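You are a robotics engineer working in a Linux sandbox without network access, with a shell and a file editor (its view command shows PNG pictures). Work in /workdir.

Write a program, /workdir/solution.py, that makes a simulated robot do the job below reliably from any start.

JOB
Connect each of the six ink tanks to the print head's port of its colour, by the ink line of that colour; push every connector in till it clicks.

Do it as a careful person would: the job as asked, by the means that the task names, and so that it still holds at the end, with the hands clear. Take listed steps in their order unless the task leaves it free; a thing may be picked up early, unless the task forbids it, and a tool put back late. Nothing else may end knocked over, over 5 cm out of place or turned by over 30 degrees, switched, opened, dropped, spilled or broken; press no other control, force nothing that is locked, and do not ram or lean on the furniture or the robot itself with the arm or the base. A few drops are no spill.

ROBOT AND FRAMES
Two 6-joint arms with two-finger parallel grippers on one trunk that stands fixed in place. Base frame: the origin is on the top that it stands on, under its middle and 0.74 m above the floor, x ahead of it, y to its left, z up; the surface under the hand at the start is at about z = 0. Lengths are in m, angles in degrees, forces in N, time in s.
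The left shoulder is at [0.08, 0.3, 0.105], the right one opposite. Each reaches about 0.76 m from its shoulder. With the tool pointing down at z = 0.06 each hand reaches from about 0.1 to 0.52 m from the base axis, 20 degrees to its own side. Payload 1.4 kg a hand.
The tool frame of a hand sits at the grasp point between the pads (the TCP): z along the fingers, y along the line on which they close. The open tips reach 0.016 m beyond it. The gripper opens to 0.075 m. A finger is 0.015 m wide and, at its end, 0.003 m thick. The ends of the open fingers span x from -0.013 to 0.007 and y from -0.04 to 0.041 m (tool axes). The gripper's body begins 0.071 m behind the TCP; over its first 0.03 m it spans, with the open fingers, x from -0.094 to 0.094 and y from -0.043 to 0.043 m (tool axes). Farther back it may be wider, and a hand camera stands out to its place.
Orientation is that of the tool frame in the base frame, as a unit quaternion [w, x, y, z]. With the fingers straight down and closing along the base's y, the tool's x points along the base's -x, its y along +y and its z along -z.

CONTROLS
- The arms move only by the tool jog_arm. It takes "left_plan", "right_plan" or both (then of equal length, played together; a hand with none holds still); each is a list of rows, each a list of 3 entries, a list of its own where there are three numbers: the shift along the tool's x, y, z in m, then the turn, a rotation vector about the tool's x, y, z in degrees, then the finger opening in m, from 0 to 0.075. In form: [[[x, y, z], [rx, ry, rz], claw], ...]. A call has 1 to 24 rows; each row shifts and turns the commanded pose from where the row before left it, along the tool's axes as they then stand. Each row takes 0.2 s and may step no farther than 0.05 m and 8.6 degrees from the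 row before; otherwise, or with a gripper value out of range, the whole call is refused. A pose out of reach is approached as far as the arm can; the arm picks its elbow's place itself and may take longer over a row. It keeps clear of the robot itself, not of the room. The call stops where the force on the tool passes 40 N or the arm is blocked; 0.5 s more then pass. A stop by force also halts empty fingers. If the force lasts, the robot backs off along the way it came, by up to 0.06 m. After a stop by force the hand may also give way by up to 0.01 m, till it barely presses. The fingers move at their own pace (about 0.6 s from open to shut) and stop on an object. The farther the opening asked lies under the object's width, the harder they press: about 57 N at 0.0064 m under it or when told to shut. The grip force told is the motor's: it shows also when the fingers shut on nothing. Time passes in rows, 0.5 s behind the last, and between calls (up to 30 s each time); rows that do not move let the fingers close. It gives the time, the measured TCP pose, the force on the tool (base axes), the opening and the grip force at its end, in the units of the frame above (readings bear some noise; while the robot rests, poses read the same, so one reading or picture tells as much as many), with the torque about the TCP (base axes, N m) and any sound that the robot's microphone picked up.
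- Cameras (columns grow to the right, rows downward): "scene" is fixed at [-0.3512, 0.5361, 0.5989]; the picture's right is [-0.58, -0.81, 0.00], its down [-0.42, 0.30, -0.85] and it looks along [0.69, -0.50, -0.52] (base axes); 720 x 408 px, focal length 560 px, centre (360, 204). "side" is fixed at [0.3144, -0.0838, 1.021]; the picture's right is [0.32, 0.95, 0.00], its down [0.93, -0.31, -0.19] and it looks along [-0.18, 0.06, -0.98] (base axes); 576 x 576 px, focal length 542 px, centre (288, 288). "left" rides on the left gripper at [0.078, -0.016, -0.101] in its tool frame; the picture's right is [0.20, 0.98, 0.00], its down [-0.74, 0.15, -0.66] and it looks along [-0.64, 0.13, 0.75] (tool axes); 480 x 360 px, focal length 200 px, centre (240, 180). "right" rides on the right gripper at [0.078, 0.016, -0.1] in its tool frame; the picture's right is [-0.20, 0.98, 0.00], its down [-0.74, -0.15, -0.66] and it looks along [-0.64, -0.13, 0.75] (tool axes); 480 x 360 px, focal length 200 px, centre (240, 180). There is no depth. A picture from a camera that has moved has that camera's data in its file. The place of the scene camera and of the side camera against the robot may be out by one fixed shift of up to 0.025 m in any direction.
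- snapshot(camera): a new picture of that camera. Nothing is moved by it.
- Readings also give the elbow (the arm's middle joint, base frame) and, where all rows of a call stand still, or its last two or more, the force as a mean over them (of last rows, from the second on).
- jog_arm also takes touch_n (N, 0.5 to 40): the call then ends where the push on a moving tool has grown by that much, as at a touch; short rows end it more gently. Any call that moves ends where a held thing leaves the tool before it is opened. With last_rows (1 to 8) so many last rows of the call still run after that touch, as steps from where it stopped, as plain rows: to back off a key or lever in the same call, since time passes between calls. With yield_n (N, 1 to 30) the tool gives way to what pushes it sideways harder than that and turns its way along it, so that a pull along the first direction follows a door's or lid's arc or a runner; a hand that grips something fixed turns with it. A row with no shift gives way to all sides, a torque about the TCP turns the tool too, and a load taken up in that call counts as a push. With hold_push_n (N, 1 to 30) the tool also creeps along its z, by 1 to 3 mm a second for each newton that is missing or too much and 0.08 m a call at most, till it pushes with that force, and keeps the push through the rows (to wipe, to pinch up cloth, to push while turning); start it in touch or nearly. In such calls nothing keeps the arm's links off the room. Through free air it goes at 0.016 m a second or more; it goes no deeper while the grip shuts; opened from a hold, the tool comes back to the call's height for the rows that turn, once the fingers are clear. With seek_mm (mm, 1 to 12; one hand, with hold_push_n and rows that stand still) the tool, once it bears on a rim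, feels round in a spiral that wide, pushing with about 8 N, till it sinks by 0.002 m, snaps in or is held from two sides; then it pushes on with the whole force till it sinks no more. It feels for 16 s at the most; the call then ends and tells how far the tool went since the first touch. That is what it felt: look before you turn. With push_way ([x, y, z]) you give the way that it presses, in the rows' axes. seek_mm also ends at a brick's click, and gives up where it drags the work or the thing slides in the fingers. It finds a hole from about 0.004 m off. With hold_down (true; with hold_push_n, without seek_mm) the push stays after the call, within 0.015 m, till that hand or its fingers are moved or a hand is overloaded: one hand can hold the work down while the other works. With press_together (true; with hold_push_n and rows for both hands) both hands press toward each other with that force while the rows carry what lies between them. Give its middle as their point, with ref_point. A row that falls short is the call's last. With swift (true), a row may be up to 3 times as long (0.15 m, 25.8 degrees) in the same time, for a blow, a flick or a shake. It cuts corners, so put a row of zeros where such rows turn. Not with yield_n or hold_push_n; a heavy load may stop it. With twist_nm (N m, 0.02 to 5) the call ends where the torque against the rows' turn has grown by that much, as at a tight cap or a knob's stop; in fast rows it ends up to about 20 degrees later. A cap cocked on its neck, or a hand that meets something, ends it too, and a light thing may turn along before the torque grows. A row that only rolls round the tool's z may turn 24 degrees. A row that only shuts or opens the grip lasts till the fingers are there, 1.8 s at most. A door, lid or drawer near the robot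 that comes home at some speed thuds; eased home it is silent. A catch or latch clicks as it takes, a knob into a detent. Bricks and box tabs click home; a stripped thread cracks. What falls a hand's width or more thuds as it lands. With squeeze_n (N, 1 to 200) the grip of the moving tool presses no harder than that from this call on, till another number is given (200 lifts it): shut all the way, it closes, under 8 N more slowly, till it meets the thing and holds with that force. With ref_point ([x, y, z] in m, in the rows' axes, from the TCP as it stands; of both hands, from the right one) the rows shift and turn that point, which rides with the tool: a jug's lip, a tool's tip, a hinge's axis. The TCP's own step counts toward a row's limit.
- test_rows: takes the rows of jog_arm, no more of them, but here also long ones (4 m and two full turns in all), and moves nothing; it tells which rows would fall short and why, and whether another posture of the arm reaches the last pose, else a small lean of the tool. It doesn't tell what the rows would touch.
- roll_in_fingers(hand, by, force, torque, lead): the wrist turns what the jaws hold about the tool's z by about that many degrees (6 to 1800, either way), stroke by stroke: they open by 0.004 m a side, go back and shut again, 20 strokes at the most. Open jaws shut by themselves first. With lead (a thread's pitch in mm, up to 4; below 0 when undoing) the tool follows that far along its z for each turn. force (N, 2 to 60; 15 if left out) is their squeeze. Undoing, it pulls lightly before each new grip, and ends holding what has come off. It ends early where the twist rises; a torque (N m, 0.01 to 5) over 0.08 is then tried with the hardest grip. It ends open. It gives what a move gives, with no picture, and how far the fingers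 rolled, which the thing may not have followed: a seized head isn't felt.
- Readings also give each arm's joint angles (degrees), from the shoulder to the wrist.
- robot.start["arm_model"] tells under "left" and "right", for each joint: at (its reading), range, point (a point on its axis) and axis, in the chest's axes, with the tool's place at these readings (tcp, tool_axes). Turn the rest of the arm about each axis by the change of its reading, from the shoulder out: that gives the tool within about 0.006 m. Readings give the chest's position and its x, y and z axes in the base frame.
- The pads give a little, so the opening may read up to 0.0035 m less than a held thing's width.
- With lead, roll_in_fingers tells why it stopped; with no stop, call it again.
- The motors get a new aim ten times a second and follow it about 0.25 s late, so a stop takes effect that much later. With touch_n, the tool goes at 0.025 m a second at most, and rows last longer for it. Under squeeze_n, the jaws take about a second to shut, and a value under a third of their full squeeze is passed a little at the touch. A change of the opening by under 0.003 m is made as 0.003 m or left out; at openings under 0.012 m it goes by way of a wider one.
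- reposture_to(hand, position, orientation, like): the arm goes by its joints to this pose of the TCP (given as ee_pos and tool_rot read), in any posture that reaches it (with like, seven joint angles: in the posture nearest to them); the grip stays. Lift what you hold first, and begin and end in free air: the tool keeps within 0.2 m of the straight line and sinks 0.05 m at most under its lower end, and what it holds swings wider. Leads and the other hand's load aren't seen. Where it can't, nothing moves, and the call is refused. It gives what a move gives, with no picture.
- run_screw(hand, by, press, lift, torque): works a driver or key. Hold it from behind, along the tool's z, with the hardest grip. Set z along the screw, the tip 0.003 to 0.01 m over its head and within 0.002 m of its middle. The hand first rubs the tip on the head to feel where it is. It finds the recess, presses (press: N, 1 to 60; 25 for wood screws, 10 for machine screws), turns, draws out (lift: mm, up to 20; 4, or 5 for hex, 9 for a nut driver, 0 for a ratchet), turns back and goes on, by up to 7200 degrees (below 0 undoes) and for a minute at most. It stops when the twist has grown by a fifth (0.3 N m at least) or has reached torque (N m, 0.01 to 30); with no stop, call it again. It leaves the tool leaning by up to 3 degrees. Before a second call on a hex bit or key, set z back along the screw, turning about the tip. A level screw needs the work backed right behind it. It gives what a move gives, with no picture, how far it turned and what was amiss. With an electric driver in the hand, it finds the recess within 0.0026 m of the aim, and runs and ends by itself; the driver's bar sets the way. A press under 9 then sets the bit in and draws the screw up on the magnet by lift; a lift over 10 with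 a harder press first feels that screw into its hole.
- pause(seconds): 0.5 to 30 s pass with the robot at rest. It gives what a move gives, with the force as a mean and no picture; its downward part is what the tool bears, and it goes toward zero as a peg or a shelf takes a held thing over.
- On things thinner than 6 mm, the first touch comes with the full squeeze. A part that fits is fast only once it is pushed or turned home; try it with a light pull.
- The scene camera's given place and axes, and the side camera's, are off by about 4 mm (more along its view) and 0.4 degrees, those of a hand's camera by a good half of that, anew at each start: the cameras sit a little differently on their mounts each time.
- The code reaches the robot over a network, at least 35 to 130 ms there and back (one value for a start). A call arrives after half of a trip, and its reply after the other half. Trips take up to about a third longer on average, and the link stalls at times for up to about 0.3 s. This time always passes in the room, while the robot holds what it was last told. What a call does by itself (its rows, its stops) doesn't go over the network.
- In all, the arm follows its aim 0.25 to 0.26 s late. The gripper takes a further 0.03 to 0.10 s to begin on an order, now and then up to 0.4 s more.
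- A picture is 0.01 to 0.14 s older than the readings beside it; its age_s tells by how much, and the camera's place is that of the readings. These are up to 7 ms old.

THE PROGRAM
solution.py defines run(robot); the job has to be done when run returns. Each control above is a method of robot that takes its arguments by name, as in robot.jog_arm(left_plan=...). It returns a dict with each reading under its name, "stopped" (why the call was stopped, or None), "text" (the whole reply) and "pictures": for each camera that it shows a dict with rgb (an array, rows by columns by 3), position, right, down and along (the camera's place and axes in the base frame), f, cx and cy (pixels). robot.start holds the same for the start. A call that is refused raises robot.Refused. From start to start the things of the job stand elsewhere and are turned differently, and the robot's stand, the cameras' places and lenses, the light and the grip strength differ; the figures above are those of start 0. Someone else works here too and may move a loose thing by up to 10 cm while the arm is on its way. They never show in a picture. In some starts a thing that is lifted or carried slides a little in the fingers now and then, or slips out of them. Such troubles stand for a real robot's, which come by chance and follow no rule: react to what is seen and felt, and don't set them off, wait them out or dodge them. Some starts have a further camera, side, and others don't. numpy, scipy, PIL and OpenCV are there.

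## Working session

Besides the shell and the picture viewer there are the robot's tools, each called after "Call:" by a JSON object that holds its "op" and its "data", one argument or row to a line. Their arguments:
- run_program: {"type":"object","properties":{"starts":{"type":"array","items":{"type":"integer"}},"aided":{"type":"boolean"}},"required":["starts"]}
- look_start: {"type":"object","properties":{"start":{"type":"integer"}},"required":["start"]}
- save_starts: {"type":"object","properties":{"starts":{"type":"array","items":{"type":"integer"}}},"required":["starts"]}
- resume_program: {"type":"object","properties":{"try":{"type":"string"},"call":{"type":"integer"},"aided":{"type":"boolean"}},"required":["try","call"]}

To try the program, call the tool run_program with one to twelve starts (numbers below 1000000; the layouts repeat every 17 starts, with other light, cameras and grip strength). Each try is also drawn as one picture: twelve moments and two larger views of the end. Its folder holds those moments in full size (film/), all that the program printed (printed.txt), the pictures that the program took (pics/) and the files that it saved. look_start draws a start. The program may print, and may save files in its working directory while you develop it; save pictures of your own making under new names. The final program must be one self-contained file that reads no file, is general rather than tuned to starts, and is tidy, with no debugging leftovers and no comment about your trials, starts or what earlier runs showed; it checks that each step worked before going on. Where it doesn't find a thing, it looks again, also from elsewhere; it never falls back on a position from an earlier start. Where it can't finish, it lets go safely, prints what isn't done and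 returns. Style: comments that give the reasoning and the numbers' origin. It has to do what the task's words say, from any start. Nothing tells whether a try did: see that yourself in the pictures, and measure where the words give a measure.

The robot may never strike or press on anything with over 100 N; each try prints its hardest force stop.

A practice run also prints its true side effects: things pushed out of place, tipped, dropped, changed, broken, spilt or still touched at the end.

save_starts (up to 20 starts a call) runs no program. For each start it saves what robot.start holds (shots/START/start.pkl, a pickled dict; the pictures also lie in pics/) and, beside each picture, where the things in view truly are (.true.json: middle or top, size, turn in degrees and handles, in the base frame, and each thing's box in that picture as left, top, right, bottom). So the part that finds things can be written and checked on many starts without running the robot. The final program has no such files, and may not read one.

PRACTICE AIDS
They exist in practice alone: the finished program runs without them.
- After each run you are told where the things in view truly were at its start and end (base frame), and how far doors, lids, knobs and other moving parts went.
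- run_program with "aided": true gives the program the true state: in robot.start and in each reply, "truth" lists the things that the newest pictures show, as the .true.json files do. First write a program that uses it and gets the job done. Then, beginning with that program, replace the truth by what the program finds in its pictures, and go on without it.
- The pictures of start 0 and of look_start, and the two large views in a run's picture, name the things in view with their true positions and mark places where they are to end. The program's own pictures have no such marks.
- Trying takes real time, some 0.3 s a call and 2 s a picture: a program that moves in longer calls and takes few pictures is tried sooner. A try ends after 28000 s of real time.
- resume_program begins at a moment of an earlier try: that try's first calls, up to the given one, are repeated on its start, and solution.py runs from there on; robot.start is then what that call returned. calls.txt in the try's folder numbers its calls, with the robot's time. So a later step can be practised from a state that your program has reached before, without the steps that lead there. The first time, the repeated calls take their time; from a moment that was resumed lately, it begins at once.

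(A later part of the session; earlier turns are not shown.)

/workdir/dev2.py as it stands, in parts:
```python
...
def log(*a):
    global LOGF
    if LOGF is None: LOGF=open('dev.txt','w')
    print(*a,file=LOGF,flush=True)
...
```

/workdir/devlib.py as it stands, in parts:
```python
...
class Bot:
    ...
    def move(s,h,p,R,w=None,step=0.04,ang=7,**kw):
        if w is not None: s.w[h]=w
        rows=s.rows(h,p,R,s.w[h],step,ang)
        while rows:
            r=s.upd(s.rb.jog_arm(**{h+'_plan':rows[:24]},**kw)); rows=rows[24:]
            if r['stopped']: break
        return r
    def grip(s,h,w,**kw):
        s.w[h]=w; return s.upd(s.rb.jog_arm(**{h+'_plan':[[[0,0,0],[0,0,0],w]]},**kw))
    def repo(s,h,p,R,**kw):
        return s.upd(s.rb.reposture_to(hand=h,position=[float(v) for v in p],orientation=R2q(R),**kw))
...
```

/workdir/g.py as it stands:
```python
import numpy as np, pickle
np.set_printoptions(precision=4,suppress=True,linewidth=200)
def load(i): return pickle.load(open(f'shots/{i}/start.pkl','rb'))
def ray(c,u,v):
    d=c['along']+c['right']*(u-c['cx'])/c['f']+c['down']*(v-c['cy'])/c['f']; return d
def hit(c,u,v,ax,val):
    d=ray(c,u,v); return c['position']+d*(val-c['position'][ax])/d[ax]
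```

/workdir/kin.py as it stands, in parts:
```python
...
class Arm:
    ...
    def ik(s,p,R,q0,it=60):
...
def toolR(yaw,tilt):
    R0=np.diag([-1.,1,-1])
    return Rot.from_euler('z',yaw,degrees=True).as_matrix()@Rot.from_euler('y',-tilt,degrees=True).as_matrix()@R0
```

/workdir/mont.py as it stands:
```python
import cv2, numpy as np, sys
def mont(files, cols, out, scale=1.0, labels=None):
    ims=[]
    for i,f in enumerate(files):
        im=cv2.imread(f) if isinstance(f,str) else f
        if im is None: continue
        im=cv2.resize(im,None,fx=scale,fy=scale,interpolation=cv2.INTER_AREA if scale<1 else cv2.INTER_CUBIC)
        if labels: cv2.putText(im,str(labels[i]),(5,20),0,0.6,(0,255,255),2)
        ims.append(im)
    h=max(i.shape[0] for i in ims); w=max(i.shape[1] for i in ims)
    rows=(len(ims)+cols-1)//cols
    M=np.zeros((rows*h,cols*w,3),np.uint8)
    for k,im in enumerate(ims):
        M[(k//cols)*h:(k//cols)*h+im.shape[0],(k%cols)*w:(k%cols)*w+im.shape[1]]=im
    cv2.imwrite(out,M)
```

```bash
cd /workdir; grep -vE "^(left_|right_|chest|time_s)" runs/006_start5/dev.txt; cat > showlog.py <<'E'
import sys,pickle
from mont import *
L=pickle.load(open(sys.argv[1]+'/log.pkl','rb'))
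idx=eval(sys.argv[2]) if len(sys.argv)>2 else range(len(L))
idx=[i for i in idx if i<len(L)]
sc=float(sys.argv[3]) if len(sys.argv)>3 else 0.8
ims=[cv2.resize(L[i][2]['rgb'][...,::-1],(480,360)) if L[i][1] in('side','scene') else L[i][2]['rgb'][...,::-1].copy() for i in idx]
mont(ims,4 if sc<0.9 else 3,'viz/a.png',sc,[f'{i} {L[i][0]}' for i in idx])
E
python3 showlog.py runs/006_start5
```

```text
above t 4.8 p [0.3308 0.2884 0.0736] tilt 42.9 yaw 84.3 F [-2.6, 1.5, -0.9] w 0.04 0.0  
near t 6.7 p [0.3314 0.2896 0.0276] tilt 43.3 yaw 84.0 F [-1.4, 1.1, 0.5] w 0.04 0.0  
touch t 8.6 p [0.3322 0.2894 0.011 ] tilt 43.7 yaw 83.8 F [-1.0, 0.1, 0.6] w 0.04 0.0 stopped in row 7 (left hand): the force on the tool changed by as much 
up t 9.5 p [0.3318 0.2885 0.0113] tilt 43.0 yaw 83.9 F [1.1, -1.6, -1.8] w 0.04 0.1  
grip t 10.6 p [0.3314 0.2879 0.0113] tilt 43.2 yaw 83.7 F [-0.1, -0.6, 0.0] w 0.014 58.9  
lift t 11.7 p [0.3301 0.2883 0.0745] tilt 42.3 yaw 84.2 F [0.6, -1.8, -2.7] w 0.014 59.1  
pre t 17.4 p [0.3941 0.1025 0.0371] tilt 42.8 yaw 0.9 F [2.0, -1.3, -0.1] w 0.014 59.3  
watch t 21.2 p [ 0.3834 -0.0319  0.0595] tilt 39.4 yaw 64.7 F [1.5, -0.1, 1.6] w 0.075 0.1  
touch t 22.9 p [0.3993 0.1038 0.0355] tilt 42.1 yaw 0.8 F [2.2, -0.4, -0.3] w 0.014 59.2 stopped in row 4 (left hand): the force on the tool changed by as much 
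seek t 40.5 p [0.4054 0.108  0.0425] tilt 36.4 yaw -2.1 F [-15.7, 6.2, -1.4] w 0.014 58.7  {'the left tool went since the first touch': [0.001, 0.0038, 0.0063]}
left joints allow a turn about the tool's z of: [60.0, -90.0]
the left tool went since the first touch: [0.001, 0.0038, 0.0063]
open t 41.7 p [0.4167 0.0971 0.0481] tilt 39.9 yaw -0.8 F [-15.8, -1.0, -3.3] w 0.0347 0.1  
{'name': 'black connector', 'centre': [0.335, 0.2, 0.008], 'size': [0.015, 0.015, 0.05], 'yaw': -3.0, 'tilt': 90, 'foot_top_z': [0.0, 0.015]}
touch t 55.6 p [0.3346 0.201  0.0122] tilt 0.1 yaw -93.1 F [0.1, 0.6, 0.7] w 0.04 0.0 stopped in row 6 (left hand): the force on the tool changed by as much 
grip t 57.4 p [0.3357 0.1997 0.0128] tilt 0.2 yaw -93.0 F [3.0, -1.4, 1.8] w 0.014 58.8  
turned t 60.8 p [0.331  0.1389 0.0453] tilt -0.2 yaw -154.0 F [-2.2, 1.4, -1.3] w 0.014 58.8  
down t 62.5 p [0.3294 0.1388 0.0246] tilt -0.4 yaw -154.3 F [1.0, -0.4, 0.7] w 0.014 59.1  {'left hand out of reach, approached as far as the arm can': 'row 1 (row 1: joint 6 at its end (1 is at the shoulder); short by 0.011 m and 1.0 degrees)'}
{'name': 'black connector', 'centre': [0.334, 0.15, 0.008], 'size': [0.015, 0.015, 0.05], 'yaw': -49.0, 'tilt': 90, 'foot_top_z': [0.0, 0.015]}
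{'name': 'black connector', 'centre': [0.334, 0.15, 0.008], 'size': [0.015, 0.015, 0.05], 'yaw': -49.0, 'tilt': 90, 'foot_top_z': [0.0, 0.015]}
```

View /workdir/viz/a.png

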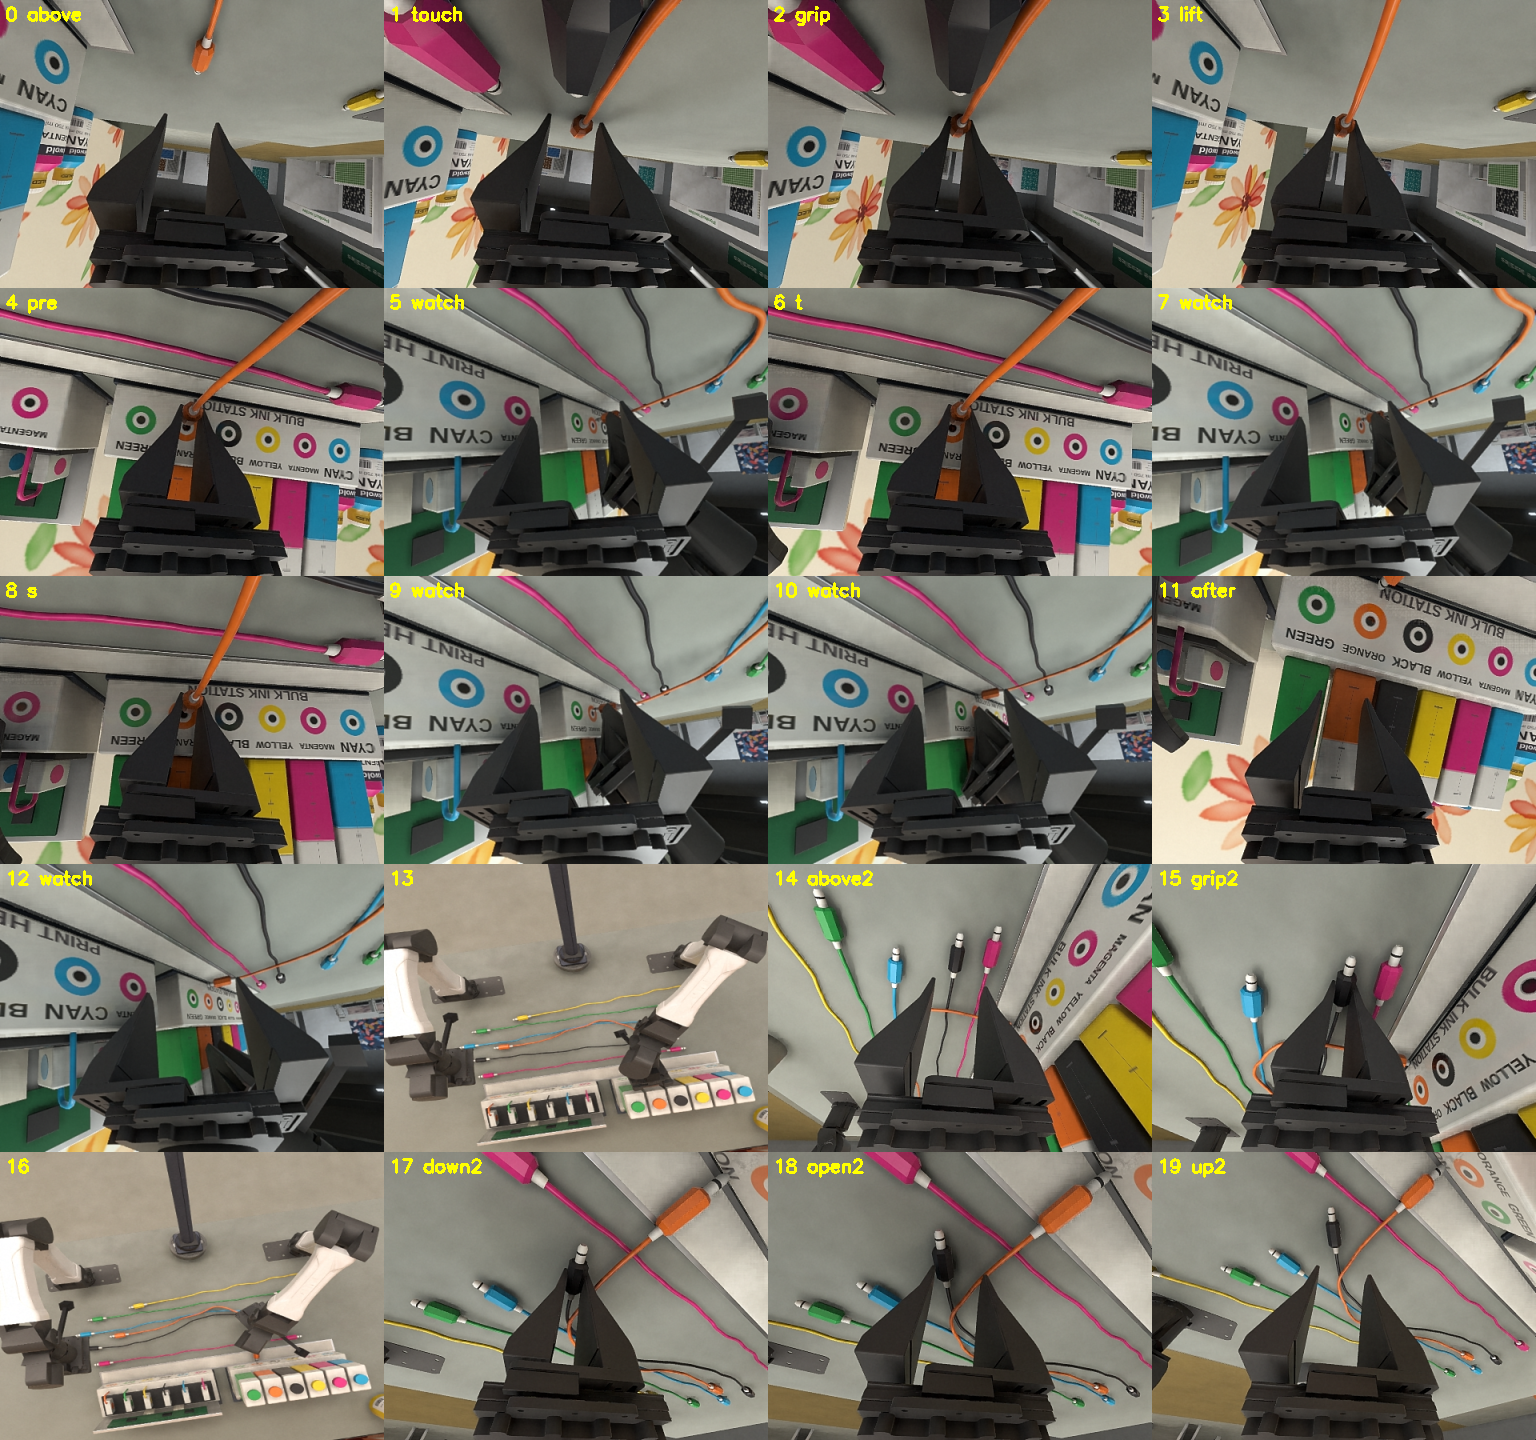

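```bash
cd /workdir
python3 -c "
from kin import *
from g import *
s=load(0)
A=Arm(s['arm_model']['left'],np.array(s['chest position']))
def ok(p,R,m=3):
    q,e=A.ik(np.array(p),R,A.at,100); return e<1e-3 and np.min(np.minimum(q-A.rng[:,0],A.rng[:,1]-q)[A.J])>m,q
print('min tilt for yaw 0 / yaw toward; rows x, cols z .10 .15 .20 .25')
for y in (0.3,0.1,0.5):
  for x in (0.12,0.16,0.2,0.25,0.3):
    print(y,x,[next((t for t in range(-40,60,5) if ok([x,y,z],toolR(0,t))[0]),None) for z in (.10,.15,.20,.25)])
print('heading range of tilted pick (left arm)')
for x in (0.1,0.15,0.2,0.25,0.3,0.36):
  row=[]
  for y in (-0.35,-0.25,-0.15,-0.05,0.05,0.15,0.25,0.35,0.45,0.55):
    H=[h for h in range(-130,135,5) if ok([x,y,0.012],toolR(h,42))[0]]
    row.append('%4d..%-4d'%(min(H),max(H)) if H else '    -     ')
  print(x,' '.join(row))
for y in (-0.1,-0.14,-0.17,-0.2,-0.23): print(y,ok([0.43,y,0.045],toolR(0,42)))
"

```

```text
min tilt for yaw 0 / yaw toward; rows x, cols z .10 .15 .20 .25
0.3 0.12 [-10, 35, 50, 55]
0.3 0.16 [-20, 10, 30, 45]
0.3 0.2 [-20, 0, 20, 35]
0.3 0.25 [-20, 0, 15, 25]
0.3 0.3 [-15, 0, 10, 25]
0.1 0.12 [-40, -10, None, None]
0.1 0.16 [-30, -5, None, None]
0.1 0.2 [-25, -5, 20, None]
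0.1 0.25 [-20, 0, 15, 35]
0.1 0.3 [-10, 0, 15, 30]
0.5 0.12 [-40, -10, None, None]
0.5 0.16 [-30, -5, None, None]
0.5 0.2 [-25, -5, 20, None]
0.5 0.25 [-20, 0, 15, 35]
0.5 0.3 [-10, 0, 15, 30]
heading range of tilted pick (left arm)
0.1  -95..-80  -130..-15  -130..10   -130..10   -130..10   -130..5        -          -        -5..130   -10..130 
0.15     -      -130..-15  -130..15   -130..20   -130..20   -130..25    -90..30    -30..90    -20..130   -20..130 
0.2     -      -130..-15  -130..20   -130..25   -130..30   -130..40    -95..55    -55..95    -40..130   -30..130 
0.25     -      -130..-15  -130..20   -130..35   -130..40   -125..50   -100..70    -70..100   -50..125   -40..130 
0.3     -      -115..-20  -130..20   -130..40   -130..50   -125..60   -100..75    -75..100   -60..125   -50..130 
0.36     -       -95..-25  -130..15   -130..45   -130..55   -120..65   -100..85    -85..100   -65..120   -55..130 
-0.1 (np.True_, array([ 53.8945,  45.7477,   0.    ,  63.9196,  42.3883, 122.7265,  45.5347]))
-0.14 (np.True_, array([ 56.4553,  57.6067,   0.    ,  42.123 ,  53.8206, 123.8971,  48.2591]))
-0.17 (np.False_, array([ 58.1511,  75.928 ,   0.    ,   6.3772,  71.2516, 124.564 ,  49.64  ]))
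-0.2 (np.False_, array([ 59.6958,  78.8768,   0.    ,   2.    ,  72.5396, 125.1346,  50.8317]))
-0.23 (np.False_, array([ 61.1005,  79.6494,   0.    ,   2.    ,  71.1796, 125.5975,  51.7021]))
```

```bash
cd /workdir; cat > e4.py <<'E'
def run(robot):
    b=Bot(robot); rng=np.random.default_rng(int(robot.start['pictures']['scene']['position'][0]*1e4)%1000)
    A={h:Arm(robot.start['arm_model'][h],np.array(robot.start['chest position'])) for h in ('left','right')}
    T={}
    def note(tr):
        for t in tr:
            if 'connector' in t['name']: T[(t['name'].split()[0],t['centre'][1]>-9 and round(t['centre'][1],2))]=t
    def snap(h,tag):
        r=robot.snapshot(camera=h); note(r['truth']); b.log.append((tag,h,r['pictures'][h],{k:v for k,v in b.r.items() if k!='pictures'}))
    def ok(h,p,R):
        q,e=A[h].ik(np.array(p),R,A[h].at,100); return e<1e-3 and np.min(np.minimum(q-A[h].rng[:,0],A[h].rng[:,1]-q)[A[h].J])>3
    def goto(h,p,R):
        try: b.repo(h,p,R); return True
        except robot.Refused as ex: log('refused',h,p); return False
    note(robot.start['truth'])
    for h,sg in (('left',1),('right',-1)):
        b.log.append(('start',h,robot.start['pictures'][h],{k:v for k,v in b.r.items() if k!='pictures'}))
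        b.move(h,[0.27,sg*0.3,0.15],toolR(0,15))
    for h,sg in (('left',1),('right',-1)):
        b.grip(h,0.075)
        if goto(h,[0.27,sg*0.42,0.10],toolR(sg*30,0)): snap(h,'tips')
        b.grip(h,0.0)
        for x,y,z,yaw,tilt in [(0.29,0.36,0.16,0,8),(0.18,0.36,0.14,0,8),(0.18,0.10,0.14,0,0),(0.29,0.10,0.16,0,8),(0.30,0.0,0.10,0,42),(0.27,0.08,0.10,55,30),(0.32,0.2,0.08,0,42),(0.30,0.34,0.10,-55,35)]:
            if goto(h,[x,sg*y,z],toolR(sg*yaw,tilt)): snap(h,'survey')
        b.grip(h,0.035); n=0
        for k,t in sorted(T.items(),key=lambda kv:rng.random()):
            c=np.array(t['centre'])
            if c[1]*sg<-0.05 or n>=5: continue
            other=[u for u in T.values() if u['name']==t['name'] and u is not t]
            head=t['yaw']+90*(np.sign(c[1]-other[0]['centre'][1]) if other else sg)
            for dy,tilt in ((0,42),(-sg*25,42),(180,0),(0,10)):
                R=toolR(head+dy,tilt); p=c+[0,0,0.07]
                if ok(h,p,R) and c[0]<0.35 and np.hypot(c[0]-0.06,abs(c[1])-0.3)>0.15 and goto(h,p,R):
                    snap(h,'pre %s %d %d'%(k[0],dy,tilt)); n+=1; break
        goto(h,[0.25,sg*0.42,0.17],toolR(0,15))
    pickle.dump((b.log,list(T.values()),{k:v for k,v in robot.start.items() if k!='pictures'}),open('data.pkl','wb'))
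E
cat devlib.py k.py dev2.py e4.py > solution.py; python3 -c "import solution; print('ok')"
```

```text
ok
```

Call:
{"op": "run_program", "data": {
  "starts": [1,3,4,6,10,11,12,13,14,16],
  "aided": true
}}

```text
start 1: the program ran to its end; ended at 48 s after 63 calls; force stops 0; side effects: none; picture: runs/007_start1/film.png
truly, at the start (base frame, m): yellow ink line middle [0.164, -0.073, 0.003]; yellow connector middle [0.18, 0.179, 0.008], turned -4.0 degrees; yellow connector middle [0.147, -0.326, 0.008], turned -4.0 degrees; green ink line middle [0.339, 0.146, 0.004]; green connector middle [0.322, 0.398, 0.008], turned 4.0 degrees; green connector middle [0.372, -0.104, 0.008], turned 14.0 degrees; cyan ink line middle [0.255, 0.087, 0.003]; cyan connector middle [0.266, 0.34, 0.008], turned -3.0 degrees; cyan connector middle [0.244, -0.165, 0.008], turned -3.0 degrees; orange ink line middle [0.292, 0.008, 0.004]; orange connector middle [0.279, 0.26, 0.008], turned 3.0 degrees; orange connector middle [0.303, -0.243, 0.008], turned -6.0 degrees; black ink line middle [0.292, -0.051, 0.003]; black connector middle [0.325, 0.2, 0.008], turned -7.0 degrees; black connector middle [0.266, -0.301, 0.008], turned 0.0 degrees; magenta ink line middle [0.347, 0.019, 0.003]
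truly, at the end (base frame, m): yellow ink line middle [0.164, -0.073, 0.003]; yellow connector middle [0.18, 0.179, 0.008], turned -4.0 degrees; yellow connector middle [0.147, -0.326, 0.008], turned -4.0 degrees; green ink line middle [0.339, 0.146, 0.004]; green connector middle [0.322, 0.398, 0.008], turned 4.0 degrees; green connector middle [0.372, -0.104, 0.008], turned 14.0 degrees; cyan ink line middle [0.255, 0.087, 0.003]; cyan connector middle [0.266, 0.34, 0.008], turned -3.0 degrees; cyan connector middle [0.244, -0.165, 0.008], turned -3.0 degrees; orange ink line middle [0.292, 0.008, 0.004]; orange connector middle [0.279, 0.26, 0.008], turned 3.0 degrees; orange connector middle [0.303, -0.243, 0.008], turned -6.0 degrees; black ink line middle [0.292, -0.051, 0.003]; black connector middle [0.325, 0.2, 0.008], turned -7.0 degrees; black connector middle [0.266, -0.301, 0.008], turned 0.0 degrees; magenta ink line middle [0.347, 0.019, 0.003]

start 3: the program ran to its end; ended at 44 s after 58 calls; force stops 0; side effects: none; picture: runs/007_start3/film.png
truly, at the start (base frame, m): yellow ink line middle [0.162, -0.032, 0.003]; yellow connector middle [0.179, 0.221, 0.008], turned -4.0 degrees; yellow connector middle [0.146, -0.284, 0.008], turned -4.0 degrees; green ink line middle [0.211, -0.029, 0.003]; green connector middle [0.213, 0.224, 0.008], turned 0.0 degrees; green connector middle [0.21, -0.282, 0.008], turned 0.0 degrees; cyan ink line middle [0.289, -0.102, 0.003]; cyan connector middle [0.275, 0.151, 0.008], turned 3.0 degrees; cyan connector middle [0.306, -0.354, 0.008], turned 3.0 degrees; orange ink line middle [0.301, 0.017, 0.003]; orange connector middle [0.295, 0.269, 0.008], turned 0.0 degrees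; orange connector middle [0.28, -0.232, 0.008], turned -19.0 degrees; black ink line middle [0.355, -0.095, 0.003]; black connector middle [0.354, 0.158, 0.008], turned 0.0 degrees; black connector middle [0.357, -0.348, 0.008], turned 0.0 degrees; magenta ink line middle [0.366, 0.022, 0.003]
truly, at the end (base frame, m): yellow ink line middle [0.162, -0.032, 0.003]; yellow connector middle [0.179, 0.221, 0.008], turned -4.0 degrees; yellow connector middle [0.146, -0.284, 0.008], turned -4.0 degrees; green ink line middle [0.211, -0.029, 0.003]; green connector middle [0.213, 0.224, 0.008], turned 0.0 degrees; green connector middle [0.21, -0.282, 0.008], turned 0.0 degrees; cyan ink line middle [0.289, -0.102, 0.003]; cyan connector middle [0.275, 0.151, 0.008], turned 3.0 degrees; cyan connector middle [0.306, -0.354, 0.008], turned 3.0 degrees; orange ink line middle [0.301, 0.017, 0.003]; orange connector middle [0.295, 0.269, 0.008], turned 0.0 degrees; orange connector middle [0.28, -0.232, 0.008], turned -19.0 degrees; black ink line middle [0.355, -0.095, 0.003]; black connector middle [0.354, 0.158, 0.008], turned 0.0 degrees; black connector middle [0.357, -0.348, 0.008], turned 0.0 degrees; magenta ink line middle [0.366, 0.022, 0.003]

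start 4: the program ran to its end; ended at 48 s after 64 calls; force stops 0; side effects: none; picture: runs/007_start4/film.png
truly, at the start (base frame, m): yellow ink line middle [0.176, -0.165, 0.003]; yellow connector middle [0.173, 0.088, 0.008], turned 1.0 degrees; yellow connector middle [0.18, -0.418, 0.008], turned 1.0 degrees; green ink line middle [0.194, -0.022, 0.003]; green connector middle [0.168, 0.23, 0.008], turned 6.0 degrees; green connector middle [0.219, -0.274, 0.008], turned 6.0 degrees; cyan ink line middle [0.26, -0.106, 0.003]; cyan connector middle [0.27, 0.146, 0.008], turned -9.0 degrees; cyan connector middle [0.259, -0.359, 0.008], turned -1.0 degrees; orange ink line middle [0.276, 0.008, 0.003]; orange connector middle [0.251, 0.26, 0.008], turned 6.0 degrees; orange connector middle [0.3, -0.244, 0.008], turned 6.0 degrees; black ink line middle [0.337, -0.064, 0.003]; black connector middle [0.332, 0.189, 0.008], turned 1.0 degrees; black connector middle [0.341, -0.317, 0.008], turned 1.0 degrees; magenta ink line middle [0.373, -0.025, 0.003]
truly, at the end (base frame, m): yellow ink line middle [0.176, -0.165, 0.003]; yellow connector middle [0.173, 0.088, 0.008], turned 1.0 degrees; yellow connector middle [0.18, -0.418, 0.008], turned 1.0 degrees; green ink line middle [0.194, -0.022, 0.003]; green connector middle [0.168, 0.23, 0.008], turned 6.0 degrees; green connector middle [0.219, -0.274, 0.008], turned 6.0 degrees; cyan ink line middle [0.26, -0.106, 0.003]; cyan connector middle [0.27, 0.146, 0.008], turned -9.0 degrees; cyan connector middle [0.259, -0.359, 0.008], turned -1.0 degrees; orange ink line middle [0.276, 0.008, 0.003]; orange connector middle [0.251, 0.26, 0.008], turned 6.0 degrees; orange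 connector middle [0.3, -0.244, 0.008], turned 6.0 degrees; black ink line middle [0.337, -0.064, 0.003]; black connector middle [0.332, 0.189, 0.008], turned 1.0 degrees; black connector middle [0.341, -0.317, 0.008], turned 1.0 degrees; magenta ink line middle [0.373, -0.025, 0.003]

start 6: the program ran to its end; ended at 48 s after 64 calls; force stops 0; side effects: none; picture: runs/007_start6/film.png
truly, at the start (base frame, m): yellow ink line middle [0.236, -0.166, 0.003]; yellow connector middle [0.221, 0.086, 0.008], turned 9.0 degrees; yellow connector middle [0.234, -0.419, 0.008], turned -1.0 degrees; green ink line middle [0.187, -0.02, 0.003]; green connector middle [0.161, 0.232, 0.008], turned 6.0 degrees; green connector middle [0.212, -0.271, 0.008], turned 6.0 degrees; cyan ink line middle [0.254, -0.042, 0.003]; cyan connector middle [0.243, 0.211, 0.008], turned 4.0 degrees; cyan connector middle [0.262, -0.295, 0.008], turned 2.0 degrees; orange ink line middle [0.321, 0.091, 0.003]; orange connector middle [0.346, 0.343, 0.008], turned -5.0 degrees; orange connector middle [0.273, -0.156, 0.008], turned -18.0 degrees; black ink line middle [0.313, -0.122, 0.003]; black connector middle [0.34, 0.129, 0.008], turned -4.0 degrees; black connector middle [0.274, -0.372, 0.008], turned -8.0 degrees; magenta ink line middle [0.355, -0.029, 0.003]
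truly, at the end (base frame, m): yellow ink line middle [0.236, -0.166, 0.003]; yellow connector middle [0.221, 0.086, 0.008], turned 9.0 degrees; yellow connector middle [0.234, -0.419, 0.008], turned -1.0 degrees; green ink line middle [0.187, -0.02, 0.003]; green connector middle [0.161, 0.232, 0.008], turned 6.0 degrees; green connector middle [0.212, -0.271, 0.008], turned 6.0 degrees; cyan ink line middle [0.254, -0.042, 0.003]; cyan connector middle [0.243, 0.211, 0.008], turned 4.0 degrees; cyan connector middle [0.262, -0.295, 0.008], turned 2.0 degrees; orange ink line middle [0.321, 0.091, 0.003]; orange connector middle [0.346, 0.343, 0.008], turned -5.0 degrees; orange connector middle [0.273, -0.156, 0.008], turned -18.0 degrees; black ink line middle [0.313, -0.122, 0.003]; black connector middle [0.34, 0.129, 0.008], turned -4.0 degrees; black connector middle [0.274, -0.372, 0.008], turned -8.0 degrees; magenta ink line middle [0.355, -0.029, 0.003]

start 10: the program ran to its end; ended at 54 s after 66 calls; force stops 0; side effects: none; picture: runs/007_start10/film.png
truly, at the start (base frame, m): yellow ink line middle [0.158, -0.185, 0.003]; yellow connector middle [0.161, 0.068, 0.008], turned -1.0 degrees; yellow connector middle [0.154, -0.438, 0.008], turned -1.0 degrees; green ink line middle [0.202, -0.067, 0.003]; green connector middle [0.189, 0.186, 0.008], turned 3.0 degrees; green connector middle [0.215, -0.319, 0.008], turned 2.0 degrees; cyan ink line middle [0.243, -0.148, 0.003]; cyan connector middle [0.269, 0.104, 0.008], turned -6.0 degrees; cyan connector middle [0.217, -0.399, 0.008], turned -7.0 degrees; orange ink line middle [0.288, -0.029, 0.004]; orange connector middle [0.295, 0.223, 0.008], turned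 -2.0 degrees; orange connector middle [0.308, -0.279, 0.008], turned 2.0 degrees; black ink line middle [0.305, -0.162, 0.003]; black connector middle [0.328, 0.088, 0.008], turned 3.0 degrees; black connector middle [0.282, -0.413, 0.008], turned -5.0 degrees; magenta ink line middle [0.368, -0.162, 0.003]
truly, at the end (base frame, m): yellow ink line middle [0.158, -0.185, 0.003]; yellow connector middle [0.161, 0.068, 0.008], turned -1.0 degrees; yellow connector middle [0.154, -0.438, 0.008], turned -1.0 degrees; green ink line middle [0.202, -0.067, 0.003]; green connector middle [0.189, 0.186, 0.008], turned 3.0 degrees; green connector middle [0.215, -0.319, 0.008], turned 2.0 degrees; cyan ink line middle [0.243, -0.148, 0.003]; cyan connector middle [0.269, 0.104, 0.008], turned -6.0 degrees; cyan connector middle [0.217, -0.399, 0.008], turned -7.0 degrees; orange ink line middle [0.288, -0.029, 0.004]; orange connector middle [0.295, 0.223, 0.008], turned -2.0 degrees; orange connector middle [0.308, -0.279, 0.008], turned 2.0 degrees; black ink line middle [0.305, -0.162, 0.003]; black connector middle [0.328, 0.088, 0.008], turned 3.0 degrees; black connector middle [0.282, -0.413, 0.008], turned -5.0 degrees; magenta ink line middle [0.368, -0.162, 0.003]

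start 11: the program ran to its end; ended at 44 s after 60 calls; force stops 0; side effects: none; picture: runs/007_start11/film.png
truly, at the start (base frame, m): yellow ink line middle [0.17, 0.06, 0.003]; yellow connector middle [0.159, 0.312, 0.008], turned 3.0 degrees; yellow connector middle [0.181, -0.193, 0.008], turned 3.0 degrees; green ink line middle [0.219, 0.151, 0.003]; green connector middle [0.215, 0.404, 0.008], turned 1.0 degrees; green connector middle [0.223, -0.102, 0.008], turned 1.0 degrees; cyan ink line middle [0.269, 0.011, 0.003]; cyan connector middle [0.243, 0.262, 0.008], turned 6.0 degrees; cyan connector middle [0.296, -0.241, 0.008], turned 6.0 degrees; orange ink line middle [0.296, 0.196, 0.003]; orange connector middle [0.28, 0.449, 0.008], turned 4.0 degrees; orange connector middle [0.312, -0.056, 0.008], turned 4.0 degrees; black ink line middle [0.341, -0.021, 0.005]; black connector middle [0.358, 0.229, 0.008], turned 5.0 degrees; black connector middle [0.371, -0.261, 0.008], turned 29.0 degrees; magenta ink line middle [0.345, 0.132, 0.003]
truly, at the end (base frame, m): yellow ink line middle [0.17, 0.06, 0.003]; yellow connector middle [0.159, 0.312, 0.008], turned 3.0 degrees; yellow connector middle [0.181, -0.193, 0.008], turned 3.0 degrees; green ink line middle [0.219, 0.151, 0.003]; green connector middle [0.215, 0.404, 0.008], turned 1.0 degrees; green connector middle [0.223, -0.102, 0.008], turned 1.0 degrees; cyan ink line middle [0.269, 0.011, 0.003]; cyan connector middle [0.243, 0.262, 0.008], turned 6.0 degrees; cyan connector middle [0.296, -0.241, 0.008], turned 6.0 degrees; orange ink line middle [0.296, 0.196, 0.003]; orange connector middle [0.28, 0.449, 0.008], turned 4.0 degrees; orange connector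 middle [0.312, -0.056, 0.008], turned 4.0 degrees; black ink line middle [0.341, -0.021, 0.005]; black connector middle [0.358, 0.229, 0.008], turned 5.0 degrees; black connector middle [0.371, -0.261, 0.008], turned 29.0 degrees; magenta ink line middle [0.345, 0.132, 0.003]

start 12: the program ran to its end; ended at 47 s after 66 calls; force stops 1, the hardest at 117 N; side effects: none; picture: runs/007_start12/film.png
truly, at the start (base frame, m): yellow ink line middle [0.151, -0.253, 0.003]; yellow connector middle [0.199, -0.004, 0.008], turned -11.0 degrees; yellow connector middle [0.102, -0.501, 0.008], turned -11.0 degrees; green ink line middle [0.214, -0.112, 0.003]; green connector middle [0.207, 0.141, 0.008], turned 2.0 degrees; green connector middle [0.222, -0.365, 0.008], turned 2.0 degrees; cyan ink line middle [0.297, -0.296, 0.003]; cyan connector middle [0.261, -0.046, 0.008], turned 4.0 degrees; cyan connector middle [0.333, -0.546, 0.008], turned 8.0 degrees; orange ink line middle [0.277, -0.19, 0.004]; orange connector middle [0.271, 0.062, 0.008], turned 5.0 degrees; orange connector middle [0.295, -0.438, 0.008], turned 20.0 degrees; black ink line middle [0.315, -0.279, 0.004]; black connector middle [0.339, -0.028, 0.008], turned -1.0 degrees; black connector middle [0.278, -0.527, 0.008], turned -1.0 degrees; magenta ink line middle [0.356, -0.189, 0.003]
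truly, at the end (base frame, m): yellow ink line middle [0.151, -0.253, 0.003]; yellow connector middle [0.199, -0.004, 0.008], turned -11.0 degrees; yellow connector middle [0.102, -0.501, 0.008], turned -11.0 degrees; green ink line middle [0.214, -0.112, 0.003]; green connector middle [0.207, 0.141, 0.008], turned 2.0 degrees; green connector middle [0.222, -0.365, 0.008], turned 2.0 degrees; cyan ink line middle [0.297, -0.296, 0.003]; cyan connector middle [0.261, -0.046, 0.008], turned 4.0 degrees; cyan connector middle [0.333, -0.546, 0.008], turned 8.0 degrees; orange ink line middle [0.277, -0.19, 0.004]; orange connector middle [0.271, 0.062, 0.008], turned 5.0 degrees; orange connector middle [0.295, -0.438, 0.008], turned 20.0 degrees; black ink line middle [0.315, -0.279, 0.004]; black connector middle [0.339, -0.028, 0.008], turned -1.0 degrees; black connector middle [0.278, -0.527, 0.008], turned -1.0 degrees; magenta ink line middle [0.356, -0.189, 0.003]

start 13: the program ran to its end; ended at 50 s after 64 calls; force stops 0; side effects: none; picture: runs/007_start13/film.png
truly, at the start (base frame, m): yellow ink line middle [0.173, 0.097, 0.003]; yellow connector middle [0.162, 0.35, 0.008], turned 3.0 degrees; yellow connector middle [0.184, -0.156, 0.008], turned 3.0 degrees; green ink line middle [0.237, 0.074, 0.003]; green connector middle [0.238, 0.327, 0.008], turned 0.0 degrees; green connector middle [0.237, -0.179, 0.008], turned 0.0 degrees; cyan ink line middle [0.309, -0.107, 0.004]; cyan connector middle [0.275, 0.141, 0.008], turned -2.0 degrees; cyan connector middle [0.346, -0.356, 0.008], turned 5.0 degrees; orange ink line middle [0.283, 0.04, 0.003]; orange connector middle [0.288, 0.293, 0.008], turned -1.0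 degrees; orange connector middle [0.277, -0.213, 0.008], turned -1.0 degrees; black ink line middle [0.308, -0.059, 0.003]; black connector middle [0.326, 0.193, 0.008], turned 0.0 degrees; black connector middle [0.286, -0.311, 0.008], turned -1.0 degrees; magenta ink line middle [0.344, 0.017, 0.003]
truly, at the end (base frame, m): yellow ink line middle [0.173, 0.097, 0.003]; yellow connector middle [0.162, 0.35, 0.008], turned 3.0 degrees; yellow connector middle [0.184, -0.156, 0.008], turned 3.0 degrees; green ink line middle [0.237, 0.074, 0.003]; green connector middle [0.238, 0.327, 0.008], turned 0.0 degrees; green connector middle [0.237, -0.179, 0.008], turned 0.0 degrees; cyan ink line middle [0.309, -0.107, 0.004]; cyan connector middle [0.275, 0.141, 0.008], turned -2.0 degrees; cyan connector middle [0.346, -0.356, 0.008], turned 5.0 degrees; orange ink line middle [0.283, 0.04, 0.003]; orange connector middle [0.288, 0.293, 0.008], turned -1.0 degrees; orange connector middle [0.277, -0.213, 0.008], turned -1.0 degrees; black ink line middle [0.308, -0.059, 0.003]; black connector middle [0.326, 0.193, 0.008], turned 0.0 degrees; black connector middle [0.286, -0.311, 0.008], turned -1.0 degrees; magenta ink line middle [0.344, 0.017, 0.003]

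start 14: the program ran to its end; ended at 50 s after 64 calls; force stops 0; side effects: none; picture: runs/007_start14/film.png
truly, at the start (base frame, m): yellow ink line middle [0.208, -0.225, 0.003]; yellow connector middle [0.173, 0.026, 0.008], turned 9.0 degrees; yellow connector middle [0.244, -0.475, 0.008], turned 8.0 degrees; green ink line middle [0.183, -0.13, 0.003]; green connector middle [0.151, 0.121, 0.008], turned 7.0 degrees; green connector middle [0.216, -0.381, 0.008], turned 7.0 degrees; cyan ink line middle [0.256, -0.026, 0.003]; cyan connector middle [0.267, 0.227, 0.008], turned -2.0 degrees; cyan connector middle [0.245, -0.278, 0.008], turned -2.0 degrees; orange ink line middle [0.372, 0.016, 0.003]; orange connector middle [0.389, 0.269, 0.008], turned -4.0 degrees; orange connector middle [0.352, -0.236, 0.008], turned -4.0 degrees; black ink line middle [0.324, -0.082, 0.004]; black connector middle [0.316, 0.17, 0.008], turned -2.0 degrees; black connector middle [0.337, -0.334, 0.008], turned 0.0 degrees; magenta ink line middle [0.321, -0.113, 0.003]
truly, at the end (base frame, m): yellow ink line middle [0.208, -0.225, 0.003]; yellow connector middle [0.173, 0.026, 0.008], turned 9.0 degrees; yellow connector middle [0.244, -0.475, 0.008], turned 8.0 degrees; green ink line middle [0.183, -0.13, 0.003]; green connector middle [0.151, 0.121, 0.008], turned 7.0 degrees; green connector middle [0.216, -0.381, 0.008], turned 7.0 degrees; cyan ink line middle [0.256, -0.026, 0.003]; cyan connector middle [0.267, 0.227, 0.008], turned -2.0 degrees; cyan connector middle [0.245, -0.278, 0.008], turned -2.0 degrees; orange ink line middle [0.372, 0.016, 0.003]; orange connector middle [0.389, 0.269, 0.008], turned -4.0 degrees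; orange connector middle [0.352, -0.236, 0.008], turned -4.0 degrees; black ink line middle [0.324, -0.082, 0.004]; black connector middle [0.316, 0.17, 0.008], turned -2.0 degrees; black connector middle [0.337, -0.334, 0.008], turned 0.0 degrees; magenta ink line middle [0.321, -0.113, 0.003]

start 16: the program ran to its end; ended at 47 s after 64 calls; force stops 0; side effects: none; picture: runs/007_start16/film.png
truly, at the start (base frame, m): yellow ink line middle [0.152, 0.142, 0.003]; yellow connector middle [0.163, 0.395, 0.008], turned -2.0 degrees; yellow connector middle [0.142, -0.111, 0.008], turned -2.0 degrees; green ink line middle [0.226, 0.102, 0.003]; green connector middle [0.222, 0.355, 0.008], turned 1.0 degrees; green connector middle [0.231, -0.151, 0.008], turned 1.0 degrees; cyan ink line middle [0.278, 0.16, 0.003]; cyan connector middle [0.291, 0.413, 0.008], turned -3.0 degrees; cyan connector middle [0.264, -0.093, 0.008], turned -3.0 degrees; orange ink line middle [0.294, 0.08, 0.003]; orange connector middle [0.297, 0.333, 0.008], turned -2.0 degrees; orange connector middle [0.288, -0.173, 0.008], turned -4.0 degrees; black ink line middle [0.316, -0.024, 0.003]; black connector middle [0.33, 0.228, 0.008], turned -3.0 degrees; black connector middle [0.301, -0.277, 0.008], turned -4.0 degrees; magenta ink line middle [0.359, 0.086, 0.003]
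truly, at the end (base frame, m): yellow ink line middle [0.152, 0.142, 0.003]; yellow connector middle [0.163, 0.395, 0.008], turned -2.0 degrees; yellow connector middle [0.142, -0.111, 0.008], turned -2.0 degrees; green ink line middle [0.226, 0.102, 0.003]; green connector middle [0.222, 0.355, 0.008], turned 1.0 degrees; green connector middle [0.231, -0.151, 0.008], turned 1.0 degrees; cyan ink line middle [0.278, 0.16, 0.003]; cyan connector middle [0.291, 0.413, 0.008], turned -3.0 degrees; cyan connector middle [0.264, -0.093, 0.008], turned -3.0 degrees; orange ink line middle [0.294, 0.08, 0.003]; orange connector middle [0.297, 0.333, 0.008], turned -2.0 degrees; orange connector middle [0.288, -0.173, 0.008], turned -4.0 degrees; black ink line middle [0.316, -0.024, 0.003]; black connector middle [0.33, 0.228, 0.008], turned -3.0 degrees; black connector middle [0.301, -0.277, 0.008], turned -4.0 degrees; magenta ink line middle [0.359, 0.086, 0.003]
```

```bash
cd /workdir
cat runs/007_start*/dev.txt; grep -v snapshot runs/007_start12/calls.txt | tr '\n' ';'; python3 -c "
import pickle
L,T,S=pickle.load(open('runs/007_start12/data.pkl','rb'))
for i,(tag,h,pic,r) in enumerate(L):
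    if r['stopped']: print(i,tag,h,r[h+'_ee_pos'],r[h+'_joint angles'],r['stopped'],r['time_s'],r[h+'_ft_force'], L[i-1][0],L[i-1][3][h+'_ee_pos'],L[i-1][3][h+'_joint angles'])
from mont import *
ids=[0,2,3,4,5,6,7,8,9,10,11,12]
L,T,S=pickle.load(open('runs/007_start16/data.pkl','rb'))
mont([L[i][2]['rgb'][...,::-1].copy() for i in ids],4,'viz/a.png',0.8,[L[i][0] for i in ids])
"
```

```text
refused left [0.266 0.34  0.078]
1 1.5 s jog_arm;2 2.8 s jog_arm;3 3.6 s jog_arm;4 4.7 s reposture_to;6 5.9 s jog_arm;7 6.8 s reposture_to;9 7.8 s reposture_to;11 9.5 s reposture_to;13 10.5 s reposture_to;15 11.6 s reposture_to;17 12.7 s reposture_to;19 14.1 s reposture_to;21 15.5 s reposture_to;23 16.5 s jog_arm;24 18.3 s reposture_to;26 19.6 s reposture_to;28 20.6 s reposture_to;30 21.7 s reposture_to;32 22.7 s reposture_to;34 24.7 s reposture_to;35 25.4 s jog_arm;36 26.5 s reposture_to;38 27.7 s jog_arm;39 28.8 s reposture_to;41 29.9 s reposture_to;43 31.5 s reposture_to;45 32.5 s reposture_to;47 33.6 s reposture_to;49 34.7 s reposture_to;51 36.1 s reposture_to;53 37.5 s reposture_to;55 38.5 s jog_arm;56 39.9 s reposture_to;58 41.3 s reposture_to;60 42.6 s reposture_to;62 43.9 s reposture_to;64 46.0 s reposture_to;66 47.3 s reposture_to;27 pre cyan 0 42 right [0.4067, -0.1435, 0.0777] [33.5, 7.6, 0.0, 111.9, 33.2, 121.4, 43.6] stopped (right hand): the force on the tool passed its limit at 117 N (the readings are from after the stop); the commanded pose is now the measured one 42.6 [-2.9, -2.7, -0.3] pre black 0 42 [0.3381, -0.0282, 0.0777] [53.8, 9.0, 0.0, 110.6, 32.8, 122.9, 45.9]
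```

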